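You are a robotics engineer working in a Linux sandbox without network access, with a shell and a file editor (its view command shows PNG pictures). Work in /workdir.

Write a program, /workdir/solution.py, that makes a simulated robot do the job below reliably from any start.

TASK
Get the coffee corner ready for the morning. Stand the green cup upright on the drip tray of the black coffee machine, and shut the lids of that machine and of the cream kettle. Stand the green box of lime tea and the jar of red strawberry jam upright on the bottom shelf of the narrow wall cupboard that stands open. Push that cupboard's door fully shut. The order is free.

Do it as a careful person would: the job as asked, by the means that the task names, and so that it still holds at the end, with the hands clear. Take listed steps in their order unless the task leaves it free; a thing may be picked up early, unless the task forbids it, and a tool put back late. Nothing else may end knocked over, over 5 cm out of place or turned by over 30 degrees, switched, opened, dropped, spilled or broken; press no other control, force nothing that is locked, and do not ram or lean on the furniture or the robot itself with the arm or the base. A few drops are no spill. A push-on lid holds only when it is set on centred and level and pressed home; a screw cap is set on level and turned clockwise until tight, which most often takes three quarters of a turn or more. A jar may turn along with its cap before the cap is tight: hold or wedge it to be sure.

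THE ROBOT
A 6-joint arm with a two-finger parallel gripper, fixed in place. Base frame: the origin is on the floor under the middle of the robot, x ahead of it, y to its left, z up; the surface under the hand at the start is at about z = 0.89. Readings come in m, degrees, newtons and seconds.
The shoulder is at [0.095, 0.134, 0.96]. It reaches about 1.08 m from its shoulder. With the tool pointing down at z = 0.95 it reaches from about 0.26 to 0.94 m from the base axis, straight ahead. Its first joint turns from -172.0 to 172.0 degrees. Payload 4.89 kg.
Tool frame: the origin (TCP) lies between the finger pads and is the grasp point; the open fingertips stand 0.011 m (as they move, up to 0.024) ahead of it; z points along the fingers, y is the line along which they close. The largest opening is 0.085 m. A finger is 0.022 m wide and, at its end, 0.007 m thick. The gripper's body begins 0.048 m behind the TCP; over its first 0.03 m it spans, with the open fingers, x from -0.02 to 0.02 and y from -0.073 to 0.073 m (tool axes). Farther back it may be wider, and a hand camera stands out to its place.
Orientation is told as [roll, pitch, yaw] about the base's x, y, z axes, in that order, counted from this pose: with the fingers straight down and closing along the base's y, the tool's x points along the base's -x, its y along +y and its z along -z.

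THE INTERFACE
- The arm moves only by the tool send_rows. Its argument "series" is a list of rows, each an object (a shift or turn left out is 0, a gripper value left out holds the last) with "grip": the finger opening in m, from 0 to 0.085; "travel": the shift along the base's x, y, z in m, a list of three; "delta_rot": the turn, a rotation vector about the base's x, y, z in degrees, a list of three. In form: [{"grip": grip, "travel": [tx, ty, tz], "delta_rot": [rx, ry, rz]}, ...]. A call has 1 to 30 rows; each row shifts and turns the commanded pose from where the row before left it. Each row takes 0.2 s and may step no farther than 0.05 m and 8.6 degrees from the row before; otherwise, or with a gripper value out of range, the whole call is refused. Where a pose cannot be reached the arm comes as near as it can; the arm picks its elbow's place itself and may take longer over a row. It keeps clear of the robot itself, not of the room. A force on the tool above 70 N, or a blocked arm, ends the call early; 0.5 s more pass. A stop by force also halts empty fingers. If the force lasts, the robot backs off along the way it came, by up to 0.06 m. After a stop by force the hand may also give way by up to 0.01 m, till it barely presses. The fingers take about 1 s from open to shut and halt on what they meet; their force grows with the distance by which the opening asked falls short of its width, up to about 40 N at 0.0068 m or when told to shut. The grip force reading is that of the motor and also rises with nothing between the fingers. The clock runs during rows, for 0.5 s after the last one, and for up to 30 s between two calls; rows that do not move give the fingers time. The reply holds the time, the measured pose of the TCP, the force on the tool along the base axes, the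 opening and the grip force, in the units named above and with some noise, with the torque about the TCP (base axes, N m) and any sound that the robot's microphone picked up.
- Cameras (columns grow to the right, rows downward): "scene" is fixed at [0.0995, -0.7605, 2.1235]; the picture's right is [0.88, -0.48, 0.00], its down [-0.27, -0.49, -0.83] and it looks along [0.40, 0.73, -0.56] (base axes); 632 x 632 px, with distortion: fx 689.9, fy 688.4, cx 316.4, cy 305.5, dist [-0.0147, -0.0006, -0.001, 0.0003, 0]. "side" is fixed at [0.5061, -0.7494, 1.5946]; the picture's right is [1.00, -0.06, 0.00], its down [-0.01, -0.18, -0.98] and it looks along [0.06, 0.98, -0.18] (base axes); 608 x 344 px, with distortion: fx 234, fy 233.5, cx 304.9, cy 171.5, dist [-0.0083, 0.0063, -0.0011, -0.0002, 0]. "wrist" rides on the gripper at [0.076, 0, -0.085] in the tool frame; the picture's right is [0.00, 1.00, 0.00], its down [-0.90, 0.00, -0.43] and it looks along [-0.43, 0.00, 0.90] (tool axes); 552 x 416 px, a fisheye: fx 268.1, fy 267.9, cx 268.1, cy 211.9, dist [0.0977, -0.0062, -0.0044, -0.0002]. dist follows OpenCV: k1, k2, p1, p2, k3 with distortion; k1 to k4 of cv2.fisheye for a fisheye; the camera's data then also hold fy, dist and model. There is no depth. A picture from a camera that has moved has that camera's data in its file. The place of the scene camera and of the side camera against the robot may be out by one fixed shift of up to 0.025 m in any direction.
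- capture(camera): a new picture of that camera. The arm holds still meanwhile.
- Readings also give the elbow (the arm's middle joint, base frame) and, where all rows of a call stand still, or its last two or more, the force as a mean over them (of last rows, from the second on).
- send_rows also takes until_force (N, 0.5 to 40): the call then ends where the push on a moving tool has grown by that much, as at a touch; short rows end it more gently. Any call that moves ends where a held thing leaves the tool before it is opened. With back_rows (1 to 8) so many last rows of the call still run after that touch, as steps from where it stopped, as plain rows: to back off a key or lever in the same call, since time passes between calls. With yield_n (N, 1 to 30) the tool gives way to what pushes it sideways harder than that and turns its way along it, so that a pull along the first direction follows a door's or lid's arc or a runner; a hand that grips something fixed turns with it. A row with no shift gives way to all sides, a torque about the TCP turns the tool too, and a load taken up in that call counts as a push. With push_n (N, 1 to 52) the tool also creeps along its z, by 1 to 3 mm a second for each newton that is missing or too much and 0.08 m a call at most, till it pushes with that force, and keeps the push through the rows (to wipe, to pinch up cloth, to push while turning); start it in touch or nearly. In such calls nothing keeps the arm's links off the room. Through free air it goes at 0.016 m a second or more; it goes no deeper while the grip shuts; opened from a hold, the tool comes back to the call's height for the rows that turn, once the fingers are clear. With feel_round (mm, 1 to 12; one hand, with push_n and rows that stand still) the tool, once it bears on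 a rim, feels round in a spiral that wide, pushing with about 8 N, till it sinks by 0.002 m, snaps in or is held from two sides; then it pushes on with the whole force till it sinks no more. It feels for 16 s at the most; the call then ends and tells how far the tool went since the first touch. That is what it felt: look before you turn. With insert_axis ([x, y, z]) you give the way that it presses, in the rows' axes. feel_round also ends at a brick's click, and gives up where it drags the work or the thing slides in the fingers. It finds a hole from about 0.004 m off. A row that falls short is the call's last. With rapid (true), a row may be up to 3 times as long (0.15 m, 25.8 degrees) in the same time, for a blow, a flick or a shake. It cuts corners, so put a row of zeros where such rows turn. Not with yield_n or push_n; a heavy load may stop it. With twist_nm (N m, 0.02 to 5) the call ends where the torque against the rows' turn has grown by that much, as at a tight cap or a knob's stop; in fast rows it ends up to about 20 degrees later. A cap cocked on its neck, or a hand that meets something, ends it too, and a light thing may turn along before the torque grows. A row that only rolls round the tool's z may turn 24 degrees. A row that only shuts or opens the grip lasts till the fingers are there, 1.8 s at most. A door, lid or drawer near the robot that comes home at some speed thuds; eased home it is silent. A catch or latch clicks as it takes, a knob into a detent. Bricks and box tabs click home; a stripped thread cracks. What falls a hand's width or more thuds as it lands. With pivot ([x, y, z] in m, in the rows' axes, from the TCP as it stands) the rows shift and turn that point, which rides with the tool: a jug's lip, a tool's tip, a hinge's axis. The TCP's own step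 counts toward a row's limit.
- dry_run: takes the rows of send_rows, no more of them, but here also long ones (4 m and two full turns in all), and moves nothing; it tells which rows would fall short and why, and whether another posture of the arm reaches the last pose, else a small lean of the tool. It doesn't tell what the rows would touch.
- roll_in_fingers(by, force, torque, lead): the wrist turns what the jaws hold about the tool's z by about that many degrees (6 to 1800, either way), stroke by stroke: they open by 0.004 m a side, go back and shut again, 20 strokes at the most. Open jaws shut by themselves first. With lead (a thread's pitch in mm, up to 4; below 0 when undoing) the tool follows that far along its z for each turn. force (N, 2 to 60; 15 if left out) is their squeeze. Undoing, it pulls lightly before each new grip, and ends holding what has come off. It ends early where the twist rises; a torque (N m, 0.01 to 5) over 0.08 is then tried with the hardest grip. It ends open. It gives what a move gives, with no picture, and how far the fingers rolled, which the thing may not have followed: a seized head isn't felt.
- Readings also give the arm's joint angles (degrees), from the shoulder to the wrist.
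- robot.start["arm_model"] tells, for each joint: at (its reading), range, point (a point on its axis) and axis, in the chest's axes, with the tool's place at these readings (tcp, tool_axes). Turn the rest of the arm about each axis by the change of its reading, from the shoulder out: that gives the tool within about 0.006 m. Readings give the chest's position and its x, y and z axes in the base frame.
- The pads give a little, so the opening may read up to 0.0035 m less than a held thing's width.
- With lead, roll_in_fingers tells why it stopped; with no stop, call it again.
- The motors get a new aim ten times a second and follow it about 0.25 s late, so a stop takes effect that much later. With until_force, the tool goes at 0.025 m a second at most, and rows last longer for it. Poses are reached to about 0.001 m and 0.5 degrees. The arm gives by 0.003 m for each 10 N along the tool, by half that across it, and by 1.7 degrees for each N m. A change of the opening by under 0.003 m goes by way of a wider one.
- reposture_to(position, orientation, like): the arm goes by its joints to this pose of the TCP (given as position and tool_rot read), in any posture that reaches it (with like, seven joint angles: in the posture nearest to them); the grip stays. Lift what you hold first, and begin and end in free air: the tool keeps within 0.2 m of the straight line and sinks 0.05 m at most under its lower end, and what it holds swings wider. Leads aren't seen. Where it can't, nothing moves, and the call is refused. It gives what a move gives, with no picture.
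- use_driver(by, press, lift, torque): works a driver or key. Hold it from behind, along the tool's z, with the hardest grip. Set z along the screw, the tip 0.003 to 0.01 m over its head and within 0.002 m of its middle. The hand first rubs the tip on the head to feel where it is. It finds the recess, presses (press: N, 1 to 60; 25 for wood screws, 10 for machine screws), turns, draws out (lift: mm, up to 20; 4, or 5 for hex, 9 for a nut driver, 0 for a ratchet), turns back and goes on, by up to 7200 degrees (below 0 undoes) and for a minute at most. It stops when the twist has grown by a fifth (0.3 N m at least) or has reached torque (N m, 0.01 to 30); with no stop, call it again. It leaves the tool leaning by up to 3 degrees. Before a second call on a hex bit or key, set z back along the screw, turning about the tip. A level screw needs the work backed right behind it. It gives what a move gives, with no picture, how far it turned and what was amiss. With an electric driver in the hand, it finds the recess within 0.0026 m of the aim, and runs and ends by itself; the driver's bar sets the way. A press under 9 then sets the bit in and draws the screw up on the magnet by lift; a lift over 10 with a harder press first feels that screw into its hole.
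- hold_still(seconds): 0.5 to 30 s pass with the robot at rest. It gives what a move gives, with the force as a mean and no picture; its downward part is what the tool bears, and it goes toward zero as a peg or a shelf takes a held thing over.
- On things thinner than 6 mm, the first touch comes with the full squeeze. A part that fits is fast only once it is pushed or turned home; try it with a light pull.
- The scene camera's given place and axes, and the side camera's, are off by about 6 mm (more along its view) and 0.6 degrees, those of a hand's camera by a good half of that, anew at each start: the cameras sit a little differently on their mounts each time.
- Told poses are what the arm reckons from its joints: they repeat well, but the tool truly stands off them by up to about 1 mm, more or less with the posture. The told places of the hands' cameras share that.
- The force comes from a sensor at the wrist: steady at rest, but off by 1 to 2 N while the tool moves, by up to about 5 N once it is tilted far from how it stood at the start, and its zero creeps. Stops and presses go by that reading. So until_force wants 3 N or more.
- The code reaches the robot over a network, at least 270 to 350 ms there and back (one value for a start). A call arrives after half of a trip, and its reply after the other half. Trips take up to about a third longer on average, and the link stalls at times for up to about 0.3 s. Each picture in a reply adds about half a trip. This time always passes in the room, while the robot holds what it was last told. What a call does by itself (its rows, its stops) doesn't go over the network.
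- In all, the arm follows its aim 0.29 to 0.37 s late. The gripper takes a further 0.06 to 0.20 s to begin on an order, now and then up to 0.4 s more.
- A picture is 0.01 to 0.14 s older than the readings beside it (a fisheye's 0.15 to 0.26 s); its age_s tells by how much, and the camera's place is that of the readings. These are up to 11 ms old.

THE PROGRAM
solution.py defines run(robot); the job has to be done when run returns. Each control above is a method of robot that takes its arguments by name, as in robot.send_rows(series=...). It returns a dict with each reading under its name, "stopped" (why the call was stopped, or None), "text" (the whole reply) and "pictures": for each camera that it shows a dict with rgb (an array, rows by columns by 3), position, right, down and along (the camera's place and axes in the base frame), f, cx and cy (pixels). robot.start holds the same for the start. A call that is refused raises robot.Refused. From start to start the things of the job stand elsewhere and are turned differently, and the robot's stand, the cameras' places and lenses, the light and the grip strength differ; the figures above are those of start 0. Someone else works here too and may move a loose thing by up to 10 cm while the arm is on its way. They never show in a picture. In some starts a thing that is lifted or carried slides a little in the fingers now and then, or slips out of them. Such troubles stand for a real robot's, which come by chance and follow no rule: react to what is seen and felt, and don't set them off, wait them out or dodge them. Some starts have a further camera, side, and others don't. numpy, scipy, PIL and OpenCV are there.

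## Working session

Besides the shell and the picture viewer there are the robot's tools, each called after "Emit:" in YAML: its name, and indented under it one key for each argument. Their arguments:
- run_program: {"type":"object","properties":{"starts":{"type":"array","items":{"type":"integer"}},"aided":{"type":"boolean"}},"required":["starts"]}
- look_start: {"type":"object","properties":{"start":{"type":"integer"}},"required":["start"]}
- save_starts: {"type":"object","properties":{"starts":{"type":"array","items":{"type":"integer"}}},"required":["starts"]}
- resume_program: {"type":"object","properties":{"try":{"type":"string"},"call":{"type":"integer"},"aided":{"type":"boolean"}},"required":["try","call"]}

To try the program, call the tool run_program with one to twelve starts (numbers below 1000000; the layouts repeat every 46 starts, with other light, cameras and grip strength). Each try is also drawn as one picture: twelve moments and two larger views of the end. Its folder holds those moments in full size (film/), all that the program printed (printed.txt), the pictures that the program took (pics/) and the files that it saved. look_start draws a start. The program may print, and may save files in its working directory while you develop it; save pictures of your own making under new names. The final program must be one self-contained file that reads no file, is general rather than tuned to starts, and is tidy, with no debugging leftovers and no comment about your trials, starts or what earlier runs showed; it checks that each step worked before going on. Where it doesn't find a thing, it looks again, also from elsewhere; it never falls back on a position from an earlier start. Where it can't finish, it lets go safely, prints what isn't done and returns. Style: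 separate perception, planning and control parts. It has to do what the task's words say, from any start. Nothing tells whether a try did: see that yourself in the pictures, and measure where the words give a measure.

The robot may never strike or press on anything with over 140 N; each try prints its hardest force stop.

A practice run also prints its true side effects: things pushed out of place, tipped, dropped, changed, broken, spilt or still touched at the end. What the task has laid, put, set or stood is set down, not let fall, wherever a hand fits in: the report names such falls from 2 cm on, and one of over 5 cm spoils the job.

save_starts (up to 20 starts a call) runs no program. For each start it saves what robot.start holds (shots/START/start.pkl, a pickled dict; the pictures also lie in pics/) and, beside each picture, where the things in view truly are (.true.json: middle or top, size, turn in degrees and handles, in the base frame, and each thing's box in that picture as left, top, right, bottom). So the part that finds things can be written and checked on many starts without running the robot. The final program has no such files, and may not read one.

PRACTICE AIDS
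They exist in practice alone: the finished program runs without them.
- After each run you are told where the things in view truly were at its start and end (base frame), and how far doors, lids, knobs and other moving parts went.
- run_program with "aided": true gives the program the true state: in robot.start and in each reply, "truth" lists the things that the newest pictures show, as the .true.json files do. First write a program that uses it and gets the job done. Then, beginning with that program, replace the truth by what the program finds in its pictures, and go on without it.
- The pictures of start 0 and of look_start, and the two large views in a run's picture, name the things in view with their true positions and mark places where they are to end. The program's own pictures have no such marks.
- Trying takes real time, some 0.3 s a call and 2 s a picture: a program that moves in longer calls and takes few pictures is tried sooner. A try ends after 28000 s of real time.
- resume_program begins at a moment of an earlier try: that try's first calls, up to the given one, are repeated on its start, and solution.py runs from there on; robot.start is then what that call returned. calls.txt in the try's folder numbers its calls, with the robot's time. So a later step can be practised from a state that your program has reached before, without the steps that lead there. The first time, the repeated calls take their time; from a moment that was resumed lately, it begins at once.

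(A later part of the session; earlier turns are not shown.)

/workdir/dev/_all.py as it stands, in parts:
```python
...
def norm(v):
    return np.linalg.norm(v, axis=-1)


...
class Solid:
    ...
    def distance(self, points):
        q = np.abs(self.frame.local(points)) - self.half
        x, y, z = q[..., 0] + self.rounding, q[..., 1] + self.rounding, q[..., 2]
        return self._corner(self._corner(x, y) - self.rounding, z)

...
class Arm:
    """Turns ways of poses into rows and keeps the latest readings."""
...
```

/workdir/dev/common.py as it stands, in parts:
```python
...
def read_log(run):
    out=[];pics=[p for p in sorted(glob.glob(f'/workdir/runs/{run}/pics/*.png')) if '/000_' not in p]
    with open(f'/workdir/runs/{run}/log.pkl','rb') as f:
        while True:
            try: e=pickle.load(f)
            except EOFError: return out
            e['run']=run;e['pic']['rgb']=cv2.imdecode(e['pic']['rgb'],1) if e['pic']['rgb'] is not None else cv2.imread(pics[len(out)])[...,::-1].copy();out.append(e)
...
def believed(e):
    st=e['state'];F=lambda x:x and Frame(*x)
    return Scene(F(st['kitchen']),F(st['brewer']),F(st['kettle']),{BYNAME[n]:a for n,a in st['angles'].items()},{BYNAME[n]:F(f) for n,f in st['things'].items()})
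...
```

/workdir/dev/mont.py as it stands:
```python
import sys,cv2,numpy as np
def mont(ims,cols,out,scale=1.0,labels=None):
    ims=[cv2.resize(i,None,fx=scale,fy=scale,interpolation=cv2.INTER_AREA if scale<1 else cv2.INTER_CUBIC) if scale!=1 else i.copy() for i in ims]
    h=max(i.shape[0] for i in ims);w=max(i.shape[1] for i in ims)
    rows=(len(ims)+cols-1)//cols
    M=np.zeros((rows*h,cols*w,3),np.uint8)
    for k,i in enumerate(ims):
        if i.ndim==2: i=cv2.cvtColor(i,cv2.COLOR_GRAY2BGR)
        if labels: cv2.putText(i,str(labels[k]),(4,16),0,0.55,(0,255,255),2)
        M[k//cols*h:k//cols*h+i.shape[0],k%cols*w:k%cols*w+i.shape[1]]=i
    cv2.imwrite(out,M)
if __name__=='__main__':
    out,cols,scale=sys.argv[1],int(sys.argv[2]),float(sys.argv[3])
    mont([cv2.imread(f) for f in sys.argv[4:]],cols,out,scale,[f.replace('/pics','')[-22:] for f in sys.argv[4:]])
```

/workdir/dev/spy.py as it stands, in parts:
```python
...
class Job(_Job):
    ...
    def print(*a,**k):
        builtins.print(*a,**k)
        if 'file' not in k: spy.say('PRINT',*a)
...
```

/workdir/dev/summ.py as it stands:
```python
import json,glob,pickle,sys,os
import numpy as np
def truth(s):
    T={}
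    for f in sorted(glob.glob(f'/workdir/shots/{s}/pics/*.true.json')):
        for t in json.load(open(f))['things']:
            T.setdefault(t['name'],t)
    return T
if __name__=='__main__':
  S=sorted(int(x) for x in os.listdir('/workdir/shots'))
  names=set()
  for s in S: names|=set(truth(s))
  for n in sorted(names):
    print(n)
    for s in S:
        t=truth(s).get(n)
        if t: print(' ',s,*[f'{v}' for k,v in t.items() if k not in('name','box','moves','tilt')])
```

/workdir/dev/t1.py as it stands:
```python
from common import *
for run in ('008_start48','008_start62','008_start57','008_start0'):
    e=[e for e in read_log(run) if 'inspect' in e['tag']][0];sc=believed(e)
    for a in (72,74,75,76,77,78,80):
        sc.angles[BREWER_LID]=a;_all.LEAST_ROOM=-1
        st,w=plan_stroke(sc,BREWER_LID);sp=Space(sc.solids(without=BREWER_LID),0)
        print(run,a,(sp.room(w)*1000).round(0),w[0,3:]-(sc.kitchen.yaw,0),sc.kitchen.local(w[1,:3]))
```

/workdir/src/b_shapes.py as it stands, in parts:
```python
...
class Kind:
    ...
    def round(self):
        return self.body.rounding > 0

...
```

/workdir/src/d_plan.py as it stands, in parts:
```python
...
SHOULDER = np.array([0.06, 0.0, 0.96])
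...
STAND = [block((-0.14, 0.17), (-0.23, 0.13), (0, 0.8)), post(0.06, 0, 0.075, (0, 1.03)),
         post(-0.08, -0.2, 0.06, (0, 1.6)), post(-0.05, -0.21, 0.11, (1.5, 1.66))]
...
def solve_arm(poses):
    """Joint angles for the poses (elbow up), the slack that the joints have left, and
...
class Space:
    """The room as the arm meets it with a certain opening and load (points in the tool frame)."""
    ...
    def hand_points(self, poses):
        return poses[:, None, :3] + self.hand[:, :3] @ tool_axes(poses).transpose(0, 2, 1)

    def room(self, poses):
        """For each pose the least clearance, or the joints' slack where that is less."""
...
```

```bash
cd /workdir; for r in runs/008_*; do echo $r $(grep "grip_gently" $r/calls.log | sed 's/.*o=/o=/; s/STOP.*/STOP/' | tr '\n' '|') jar $(grep -m1 "pick_up>grip 2r" $r/calls.log | sed 's/.*g=//'); done; sed -i '1a import _all' dev/t1.py; python3 dev/t1.py | head -14; python3 - <<'EOF'
import sys;sys.path.insert(0,'/workdir/dev')
from common import *
e=[e for e in read_log('008_start66') if e['n']==42][0];print(e['reading']['joint angles'] if 'joint angles' in e['reading'] else e['reading'].keys())
a=Arm(type('R',(),dict(start=e['reading'])));sc=believed(e)
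for d in (0,0.02,0.045):
  p=a.pose+np.r_[sc.kitchen.axes@(0,d*.45,-d*.9),0,0]
  j,sl,links=solve_arm(p[None]);print(p,j,sl,Space([]).room(p))
  sp=Space([]);hp=sp.hand_points(p[None])[0]
  for s in STAND[:2]: print('   ',[round(float((s.distance(c[0])-r).min()),3) for c,r in links],(s.distance(hp)-sp.hand[:,3]).min().round(3))
  print('   upper-wrist',(norm(links[0][0][0][:,None]-links[2][0][0])-.11).min(),'upper-hand',(norm(links[0][0][0][:,None]-hp)-.066-sp.hand[:,3]).min(), 'wrist dist', norm(links[1][0][0][-1]-SHOULDER))
EOF
grep -h "would meet\|out of reach" runs/00*/calls.log | cut -c1-230 | sort | uniq | head
```

```text
runs/008_start0 o=0.0596 g=2.5 STOP|o=0.0592 g=11.0 |o=0.0604 g=7.2 |o=0.06 g=13.0 | jar 38.0
runs/008_start48 o=0.0583 g=0.1 STOP|o=0.0563 g=1.1 |o=0.0557 g=10.7 |o=0.0557 g=11.2 |o=0.0592 g=0.8 |o=0.0583 g=10.4 |o=0.0583 g=11.2 | jar 41.8
runs/008_start52 o=0.062 g=9.4 |o=0.0616 g=11.1 | jar 30.4
runs/008_start55 o=0.0605 g=5.5 |o=0.06 g=9.3 |o=0.06 g=11.1 | jar 28.4
runs/008_start57 o=0.0596 g=5.5 |o=0.0592 g=12.5 | jar 40.4
runs/008_start58 o=0.0608 g=7.8 |o=0.0604 g=10.0 |o=0.0604 g=12.9 | jar 35.4
runs/008_start60 o=0.0596 g=3.9 |o=0.0592 g=8.9 |o=0.0592 g=13.0 | jar 34.4
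runs/008_start62 o=0.0595 g=3.8 |o=0.0592 g=8.4 |o=0.0592 g=9.6 |o=0.0592 g=10.2 |o=0.0589 g=12.6 |o=0.0595 g=3.8 |o=0.0592 g=7.9 |o=0.0592 g=9.7 |o=0.0592 g=12.7 |o=0.0617 g=8.9 |o=0.0617 g=9.6 |o=0.0611 g=12.4 | jar 33.4
runs/008_start66 o=0.0596 g=1.8 STOP|o=0.0588 g=7.7 |o=0.0588 g=9.7 |o=0.0588 g=11.9 |o=0.0604 g=5.7 |o=0.06 g=9.2 |o=0.06 g=9.7 |o=0.0596 g=12.5 | jar 25.3
runs/008_start76 o=0.0596 g=2.8 |o=0.0592 g=8.1 |o=0.0588 g=11.8 |o=0.0615 g=8.8 |o=0.0611 g=11.2 | jar 24.9
008_start48 72 [30. 31. 42. 45. 52. 58. 65. 70. 70. 70. 70. 70. 60. 47. 42.] [83.569 19.08 ] [-0.282  0.17   1.353]
008_start48 74 [18. 18. 36. 40. 45. 51. 58. 67. 70. 70. 70. 70. 60. 47. 42.] [83.835 22.307] [-0.282  0.175  1.353]
008_start48 75 [18. 18. 35. 39. 45. 50. 57. 66. 70. 70. 70. 70. 61. 47. 42.] [83.969 22.   ] [-0.281  0.179  1.352]
008_start48 76 [18. 17. 33. 39. 44. 49. 56. 65. 70. 70. 70. 70. 61. 47. 42.] [83.969 22.   ] [-0.281  0.182  1.352]
008_start48 77 [ 4.  2. 24. 35. 39. 43. 51. 60. 70. 70. 70. 70. 61. 48. 42.] [83.969 26.   ] [-0.281  0.183  1.352]
008_start48 78 [ 2.  2. 21. 34. 38. 41. 47. 55. 65. 70. 70. 70. 70. 60. 47. 42.] [83.969 26.   ] [-0.28   0.187  1.351]
008_start48 80 [11. 11. 27. 32. 42. 45. 49. 56. 65. 70. 70. 70. 70. 60. 47. 42.] [73.969 22.   ] [-0.283  0.199  1.349]
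008_start62 72 [29. 31. 42. 45. 52. 58. 65. 71. 71. 71. 71. 71. 59. 47. 42.] [83.877 19.08 ] [-0.284  0.171  1.353]
008_start62 74 [17. 17. 36. 40. 45. 50. 58. 67. 71. 71. 71. 71. 60. 47. 42.] [83.743 22.307] [-0.283  0.176  1.353]
008_start62 75 [18. 17. 34. 39. 45. 49. 57. 66. 71. 71. 71. 71. 61. 47. 42.] [83.877 22.   ] [-0.283  0.18   1.352]
008_start62 76 [18. 16. 33. 39. 44. 49. 56. 65. 71. 71. 71. 71. 61. 47. 42.] [83.877 22.   ] [-0.282  0.184  1.352]
008_start62 77 [ 3.  2. 23. 35. 39. 43. 50. 60. 70. 71. 71. 71. 61. 48. 42.] [83.877 26.   ] [-0.282  0.185  1.352]
008_start62 78 [ 1.  1. 21. 33. 38. 41. 46. 54. 64. 71. 71. 71. 71. 60. 47. 42.] [83.877 26.   ] [-0.282  0.189  1.351]
008_start62 80 [11. 10. 27. 32. 42. 45. 49. 55. 64. 71. 71. 71. 71. 60. 47. 42.] [73.877 22.   ] [-0.284  0.201  1.349]
[-88.8, -39.9, 0.0, 136.0, 43.3, 55.1, -156.4]
[ 0.333 -0.014  1.045 49.874 29.8  ] [[ -88.871  -40.065  136.002   43.237   55.095 -156.447]] [0.04] 0.0398709797123581
    [0.241, 0.397, 0.362] 0.218
    [0.068, 0.171, 0.17] 0.109
   upper-wrist 0.1648666392640427 upper-hand 0.06861034158058894 wrist dist 0.3076487934760298
[ 0.339 -0.007  1.027 49.874 29.8  ] [[ -86.726  -40.056  138.801   46.991   53.399 -154.828]] [0.04] 0.0398884327920544
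    [0.241, 0.378, 0.344] 0.204
    [0.068, 0.152, 0.155] 0.106
   upper-wrist 0.1523831843980995 upper-hand 0.07845245871640945 wrist dist 0.2891880652247427
[ 0.347  0.001  1.004 49.874 29.8  ] [[ -83.926  -39.651  142.251   52.206   51.22  -152.605]] [0.041] 0.04069788180973251
    [0.242, 0.354, 0.321] 0.187
    [0.068, 0.128, 0.132] 0.108
   upper-wrist 0.1369856981384444 upper-hand 0.09352405681594704 wrist dist 0.2662239791116682
  #41 143.3 pick_up>approach>go 7r K=[-0.306 -0.344  1.045] h95 p30 F=[1.2, -1.2, -0.6] o=0.0852 g=0.0  ["out of reach, approached as far as the arm can: row 4 (row 4: the arm would meet the robot's body; short by 0.004 m and 0.0 
  #43 148.0 pick_up>approach>go 7r K=[-0.306 -0.344  1.045] h95 p30 F=[1.1, -1.2, -0.6] o=0.0852 g=0.0  ["out of reach, approached as far as the arm can: row 1 (row 1: the arm would meet the robot's body; short by 0.007 m and 0.0 
  #49 169.2 pick_up>approach>go 7r K=[-0.306 -0.344  1.044] h95 p30 F=[1.0, -1.2, -0.7] o=0.0852 g=0.1  ["out of reach, approached as far as the arm can: row 5 (row 5: the arm would meet the robot's body; short by 0.008 m and 0.0 
  #51 173.5 pick_up>approach>go 7r K=[-0.306 -0.344  1.044] h95 p30 F=[1.0, -1.2, -0.9] o=0.0852 g=0.0  ["out of reach, approached as far as the arm can: row 1 (row 1: the arm would meet the robot's body; short by 0.007 m and 0.0 
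```

```bash
cd /workdir; wc -l src/*.py; cat src/a_head.py src/b_shapes.py
```

```text
  151 src/a_head.py
  174 src/b_shapes.py
  101 src/c1_view.py
  156 src/c2_fit.py
   72 src/c3_models.py
  162 src/c4_locate.py
  458 src/d_plan.py
  100 src/e_control.py
  249 src/f_job.py
 1623 total
"""Gets the coffee corner ready: cup on the drip tray, both lids shut, tea and jam
on the cupboard's bottom shelf, cupboard door shut.

Parts, in order: geometry, shapes, perception, planning, control, the job.
Lengths are in metres and angles in degrees, in the base frame unless a frame is named.
"""
import itertools
from contextlib import contextmanager
from dataclasses import dataclass, field, replace

import cv2
import numpy as np
from scipy.spatial.transform import Rotation


class Failed(Exception):
    """A step could not be done; the message tells why."""


# ======================================================================================
# Geometry
# ======================================================================================

X, Y, Z = np.eye(3)


def turn(axis, degrees):
    return Rotation.from_rotvec(np.radians(degrees) * np.asarray(axis, float)).as_matrix()


def wrap(degrees, period=360.0):
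    return (degrees + period / 2) % period - period / 2


def norm(v):
    return np.linalg.norm(v, axis=-1)


def unit(v):
    return v / (norm(v)[..., None] + 1e-12)


def dot(a, b):
    return np.sum(a * b, axis=-1)


def bearing(v):
    return np.degrees(np.arctan2(v[..., 1], v[..., 0]))


def grid(*values):
    """All combinations of the given values, one to a row."""
    return np.array(list(itertools.product(*values)), float)


class Frame:
    """A rigid placement. Calling it takes points from this frame to its parent."""

    def __init__(self, origin=(0, 0, 0), axes=np.eye(3)):
        self.origin, self.axes = np.array(origin, float), np.array(axes, float)

    @staticmethod
    def level(x, y, z, yaw):
        return Frame((x, y, z), turn(Z, yaw))

    def __call__(self, points):
        return np.asarray(points, float) @ self.axes.T + self.origin

    def __matmul__(self, other):
        return Frame(self(other.origin), self.axes @ other.axes)

    def local(self, points):
        return (np.asarray(points, float) - self.origin) @ self.axes

    def inverse(self):
        return Frame(-self.origin @ self.axes, self.axes.T)

    @property
    def yaw(self):
        return bearing(self.axes[:, 0])

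    @property
    def tilt(self):
        return np.degrees(np.arccos(np.clip(self.axes[2, 2], -1, 1)))


@dataclass
class Solid:
    """A block whose upright edges are rounded; rounded all the way it is a cylinder."""
    frame: Frame
    half: np.ndarray
    rounding: float = 0.0

    def placed(self, frame):
        return Solid(frame @ self.frame, self.half, self.rounding)

    def distance(self, points):
        q = np.abs(self.frame.local(points)) - self.half
        x, y, z = q[..., 0] + self.rounding, q[..., 1] + self.rounding, q[..., 2]
        return self._corner(self._corner(x, y) - self.rounding, z)

    @staticmethod
    def _corner(a, b):
        return np.where((a > 0) & (b > 0), np.sqrt(a * a + b * b), np.maximum(a, b))


def block(xs, ys, zs, rounding=0.0):
    spans = np.array([xs, ys, zs], float)
    return Solid(Frame(spans.mean(1)), np.ptp(spans, axis=1) / 2, rounding)


def post(x, y, radius, zs):
    return block((x - radius, x + radius), (y - radius, y + radius), zs, radius)


def placed(solids, frame):
    return [solid.placed(frame) for solid in solids]


def ring(radius, z, count, x=0.0, y=0.0):
    a = np.linspace(0, 2 * np.pi, count, endpoint=False)
    return np.c_[x + radius * np.cos(a), y + radius * np.sin(a), np.full(count, z)]


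# A pose of the tool is (x, y, z, heading, pitch): the fingers point along the heading, dip
# below the horizontal by the pitch, and always close along a level line.

def tool_axes(poses):
    heading, pitch = np.radians(poses[..., 3]), np.radians(poses[..., 4])
    ahead = np.stack([np.cos(heading), np.sin(heading), 0 * heading], -1)
    cos, sin = np.cos(pitch)[..., None], np.sin(pitch)[..., None]
    return np.stack([-sin * ahead - cos * Z, np.cross(Z, ahead), cos * ahead - sin * Z], -1)


def tool_frame(pose):
    return Frame(pose[:3], tool_axes(pose))


def pose_with(tool_point, at, heading, pitch):
    """The pose that brings a point given in the tool frame to a place."""
    pose = np.r_[at, heading, pitch].astype(float)
    pose[:3] -= tool_axes(pose) @ tool_point
    return pose


def shifted(pose, back=0.0, up=0.0, away=0.0):
    """The pose drawn back along the fingers, raised, and drawn away on the level."""
    axes = tool_axes(pose)
    return pose + np.r_[-back * axes[:, 2] + up * Z - away * np.cross(axes[:, 1], Z), 0, 0]


# ======================================================================================
# Shapes of the hand, the furniture, the appliances and the loose things
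# ======================================================================================

OPEN = 0.085
HAND_CAMERA = np.array([0.076, 0, -0.085])


def finger_advance(opening):
    """How far the fingertips move ahead as the jaws close to this opening."""
    return 0.013 * (1 - (min(opening, OPEN) / OPEN) ** 2.3)


def hand_spheres(opening):
    """Rows of (x, y, z, radius) in the tool frame that cover the hand; the first eight are the fingers."""
    y, z = opening / 2, finger_advance(opening)
    paired = [(0, y + 0.004, z + 0.002, 0.011), (0, y + 0.005, z - 0.01, 0.011), (0, y + 0.006, z - 0.023, 0.012),
              (0, y + 0.018, z - 0.042, 0.016), (0, y / 2 + 0.037, -0.064, 0.016), (0, y / 4 + 0.045, -0.086, 0.016),
              (0, 0.026, -0.076, 0.021), (-0.04, 0.008, -0.089, 0.017), (-0.04, 0.008, -0.11, 0.017)]
    single = [(0, 0, -0.068, 0.023), (0.081, 0, -0.098, 0.02), (0.052, 0, -0.113, 0.012)]
    single += [(0, 0, depth, 0.041) for depth in np.linspace(-0.115, -0.26, 6)]
    return np.array([(x, s * y, z, r) for x, y, z, r in paired for s in (-1, 1)] + single)


def hand_clouds(opening):
    """Clouds of points in the tool frame whose hulls cover what the hand camera sees of the hand."""
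    y, z = opening / 2, finger_advance(opening)
    finger = grid((-0.011, 0.011), (y, y + 0.01), (z - 0.03, z + 0.011))
    link = [(0, -0.08), (y - 0.008, z - 0.04), (y + 0.01, z - 0.027), (y + 0.031, z - 0.034), (y / 2 + 0.052, -0.08)]
    palm = [(0, -0.08), (0, -0.049), (0.017, -0.049), (0.04, -0.08)]
    clouds = [finger] + [np.insert(flat, 0, 0.0135, axis=1) for flat in (link, palm)]
    return [cloud * (1, side, 1) for cloud in clouds for side in (-1, 1)]


COUNTER_Z, TRAY_Z, SHELF_Z = 0.89, 0.912, 1.497

# Kitchen frame: origin on the floor under the cupboard door's hinge, x to the right along
# the wall, y into the wall.
FURNITURE = [
    block((-3, 3), (-0.30, 0.5), (0, COUNTER_Z)),               # counter
    block((-3, 3), (-0.34, 0.5), (0, 0.86)),                    # its fronts, handles and knobs
    block((-3, 3), (0.315, 1), (0, 3)),                         # wall
    block((-2, -0.60), (-0.23, 0.3), (0.8, 0.90)),              # draining board
    block((0.035, 0.65), (-0.25, 0.28), (0.8, 0.935)),          # hob
    block((-0.40, 0), (0.02, 0.4), (1.48, SHELF_Z)),            # bottom shelf
    block((-0.40, 0), (0.04, 0.4), (1.703, 2.2)),               # upper shelf with its jars
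    block((-0.40, 0), (0.23, 0.4), (1.48, 1.72)),               # packets at the back
    block((-0.40, -0.382), (0.02, 0.4), (1.48, 2.2)),           # cupboard's left side
    block((-0.014, 0.003), (0.02, 0.4), (1.48, 2.2)),           # cupboard's right side
    block((-3, -0.399), (0, 0.4), (1.475, 2.2)),                # neighbouring cupboards
    block((-0.45, -0.42), (-0.04, 0), (1.50, 1.66)),            # their nearest handle
    block((0, 0.65), (-0.16, 0.4), (1.66, 2.2)),                # cooker hood
    block((-1.5, 1.0), (-2, -0.85), (0, 1.0)),                  # table and chairs
]
WORKTOP = (-0.66, 0.08), (-0.30, 0.12)                          # where loose things may be
SHELF = (-0.36, -0.04), (0.05, 0.13)
BACK_STRIP = (-0.55, 0.0), (-0.05, 0.2)                         # where appliances may be
UNSURVEYED = [                                                  # kept clear of until it has been looked at
    block(*WORKTOP, (0.8, 1.02)),
    block((-0.6, 0.03), (-0.03, 0.3), (0.8, 1.19)),
    block((-0.6, 0.03), (0.06, 0.3), (0.8, 1.37)),
    block((-0.03, 0.04), (-0.4, 0), (1.48, 2.2)),
]

# Brewer frame: origin under the middle of the drip tray, y toward the machine's back.
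BREWER = [
    block((-0.077, 0.077), (-0.066, 0.25), (0.8, TRAY_Z), 0.06),    # foot
    block((-0.055, 0.055), (0.06, 0.25), (0.8, 1.12), 0.025),       # column and tank
    block((-0.058, 0.058), (-0.016, 0.138), (1.07, 1.172), 0.05),   # head with its buttons
    block((-0.045, 0.045), (0.01, 0.12), (1.05, 1.1), 0.04),        # underside of the head
    post(0, 0.003, 0.011, (1.035, 1.1)),                            # spout
]

# Kettle frame: origin under the middle of the body, y away from the handle.
KETTLE = [
    post(0, 0, 0.09, (0.8, 0.925)),                             # base
    post(0, 0, 0.08, (0.8, 1.0)),                               # body
    post(0, 0, 0.069, (0.8, 1.105)),
    block((-0.014, 0.014), (-0.137, 0), (0.93, 1.10)),          # handle
    post(-0.085, -0.054, 0.022, (0.8, 0.945)),                  # switch
]


@dataclass(eq=False)
class Flap:
    """A hinged part. In its own frame x runs from the hinge to the free edge, y out of its
    outer face and z along the hinge; it opens by turning about z."""
    name: str
    owner: str
    hinge: Frame
    solids: list
    widest: float

    def frame(self, owner_frame, angle):
        return owner_frame @ self.hinge @ Frame.level(0, 0, 0, angle)


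BREWER_LID = Flap("coffee machine's lid", "brewer", Frame((0, 0.132, 1.175), np.c_[-Y, Z, -X]),
                  [block((0, 0.148), (0, 0.031), (-0.06, 0.06)),
                   block((0.14, 0.173), (0.004, 0.016), (-0.018, 0.018))], 80)
KETTLE_LID = Flap("kettle's lid", "kettle", Frame((0, -0.059, 1.105), np.c_[Y, Z, X]),
                  [block((0, 0.104), (-0.012, 0.012), (-0.057, 0.057)),
                   block((0.062, 0.087), (0, 0.027), (-0.012, 0.012))], 82)
DOOR = Flap("cupboard door", "kitchen", Frame.level(0, 0, 1.481, 180),
            [block((0, 0.396), (-0.019, 0), (0, 0.7)),
             block((0.358, 0.374), (0, 0.038), (0.025, 0.175))], 95)
FLAPS = (BREWER_LID, KETTLE_LID, DOOR)


@dataclass(eq=False)
class Kind:
    """A loose thing. Its frame's origin is the middle of its foot."""
    name: str
    body: Solid
    handle: list = field(default_factory=list)

    @property
    def height(self):
        return 2 * self.body.half[2]

    @property
    def round(self):
        return self.body.rounding > 0

    @property
    def solids(self):
        return [self.body] + self.handle

    @property
    def hull(self):
        """Points spread over the outside."""
        parts = [solid.frame(grid(*[(-1, 0, 1)] * 3) * solid.half) for solid in self.solids if not solid.rounding]
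        if self.round:
            parts += [ring(self.body.rounding, z, 12) for z in (0, self.height / 2, self.height)]
        return np.vstack(parts)


CUP = Kind("cup", post(0, 0, 0.035, (0, 0.078)), [block((0.035, 0.074), (-0.006, 0.006), (0.016, 0.072))])
JAR = Kind("jam jar", post(0, 0, 0.035, (0, 0.094)))
BOX = Kind("tea box", block((-0.04, 0.04), (-0.03, 0.03), (0, 0.12)))
KINDS = (BOX, JAR, CUP)


@dataclass
class Scene:
    """What is known of the room: frames of the fixtures and things, angles of the flaps, grasps that failed."""
    kitchen: Frame
    brewer: Frame = None
    kettle: Frame = None
    angles: dict = field(default_factory=dict)
    things: dict = field(default_factory=dict)
    failed_grasps: list = field(default_factory=list)

    def flap_frame(self, flap, angle=None):
        return flap.frame(getattr(self, flap.owner), self.angles[flap] if angle is None else angle)

    def with_thing(self, kind, frame):
        return replace(self, things={**self.things, kind: frame})

    def solids(self, without=None):
        solids = placed(FURNITURE, self.kitchen)
        if self.brewer and self.kettle:
            solids += placed(BREWER, self.brewer) + placed(KETTLE, self.kettle)
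        else:
            solids += placed(UNSURVEYED, self.kitchen)
        for flap in self.angles:
            if flap is not without:
                solids += placed(flap.solids, self.flap_frame(flap))
        for kind, frame in self.things.items():
            if kind is not without:
                solids += placed(kind.solids, frame)
        return solids
```

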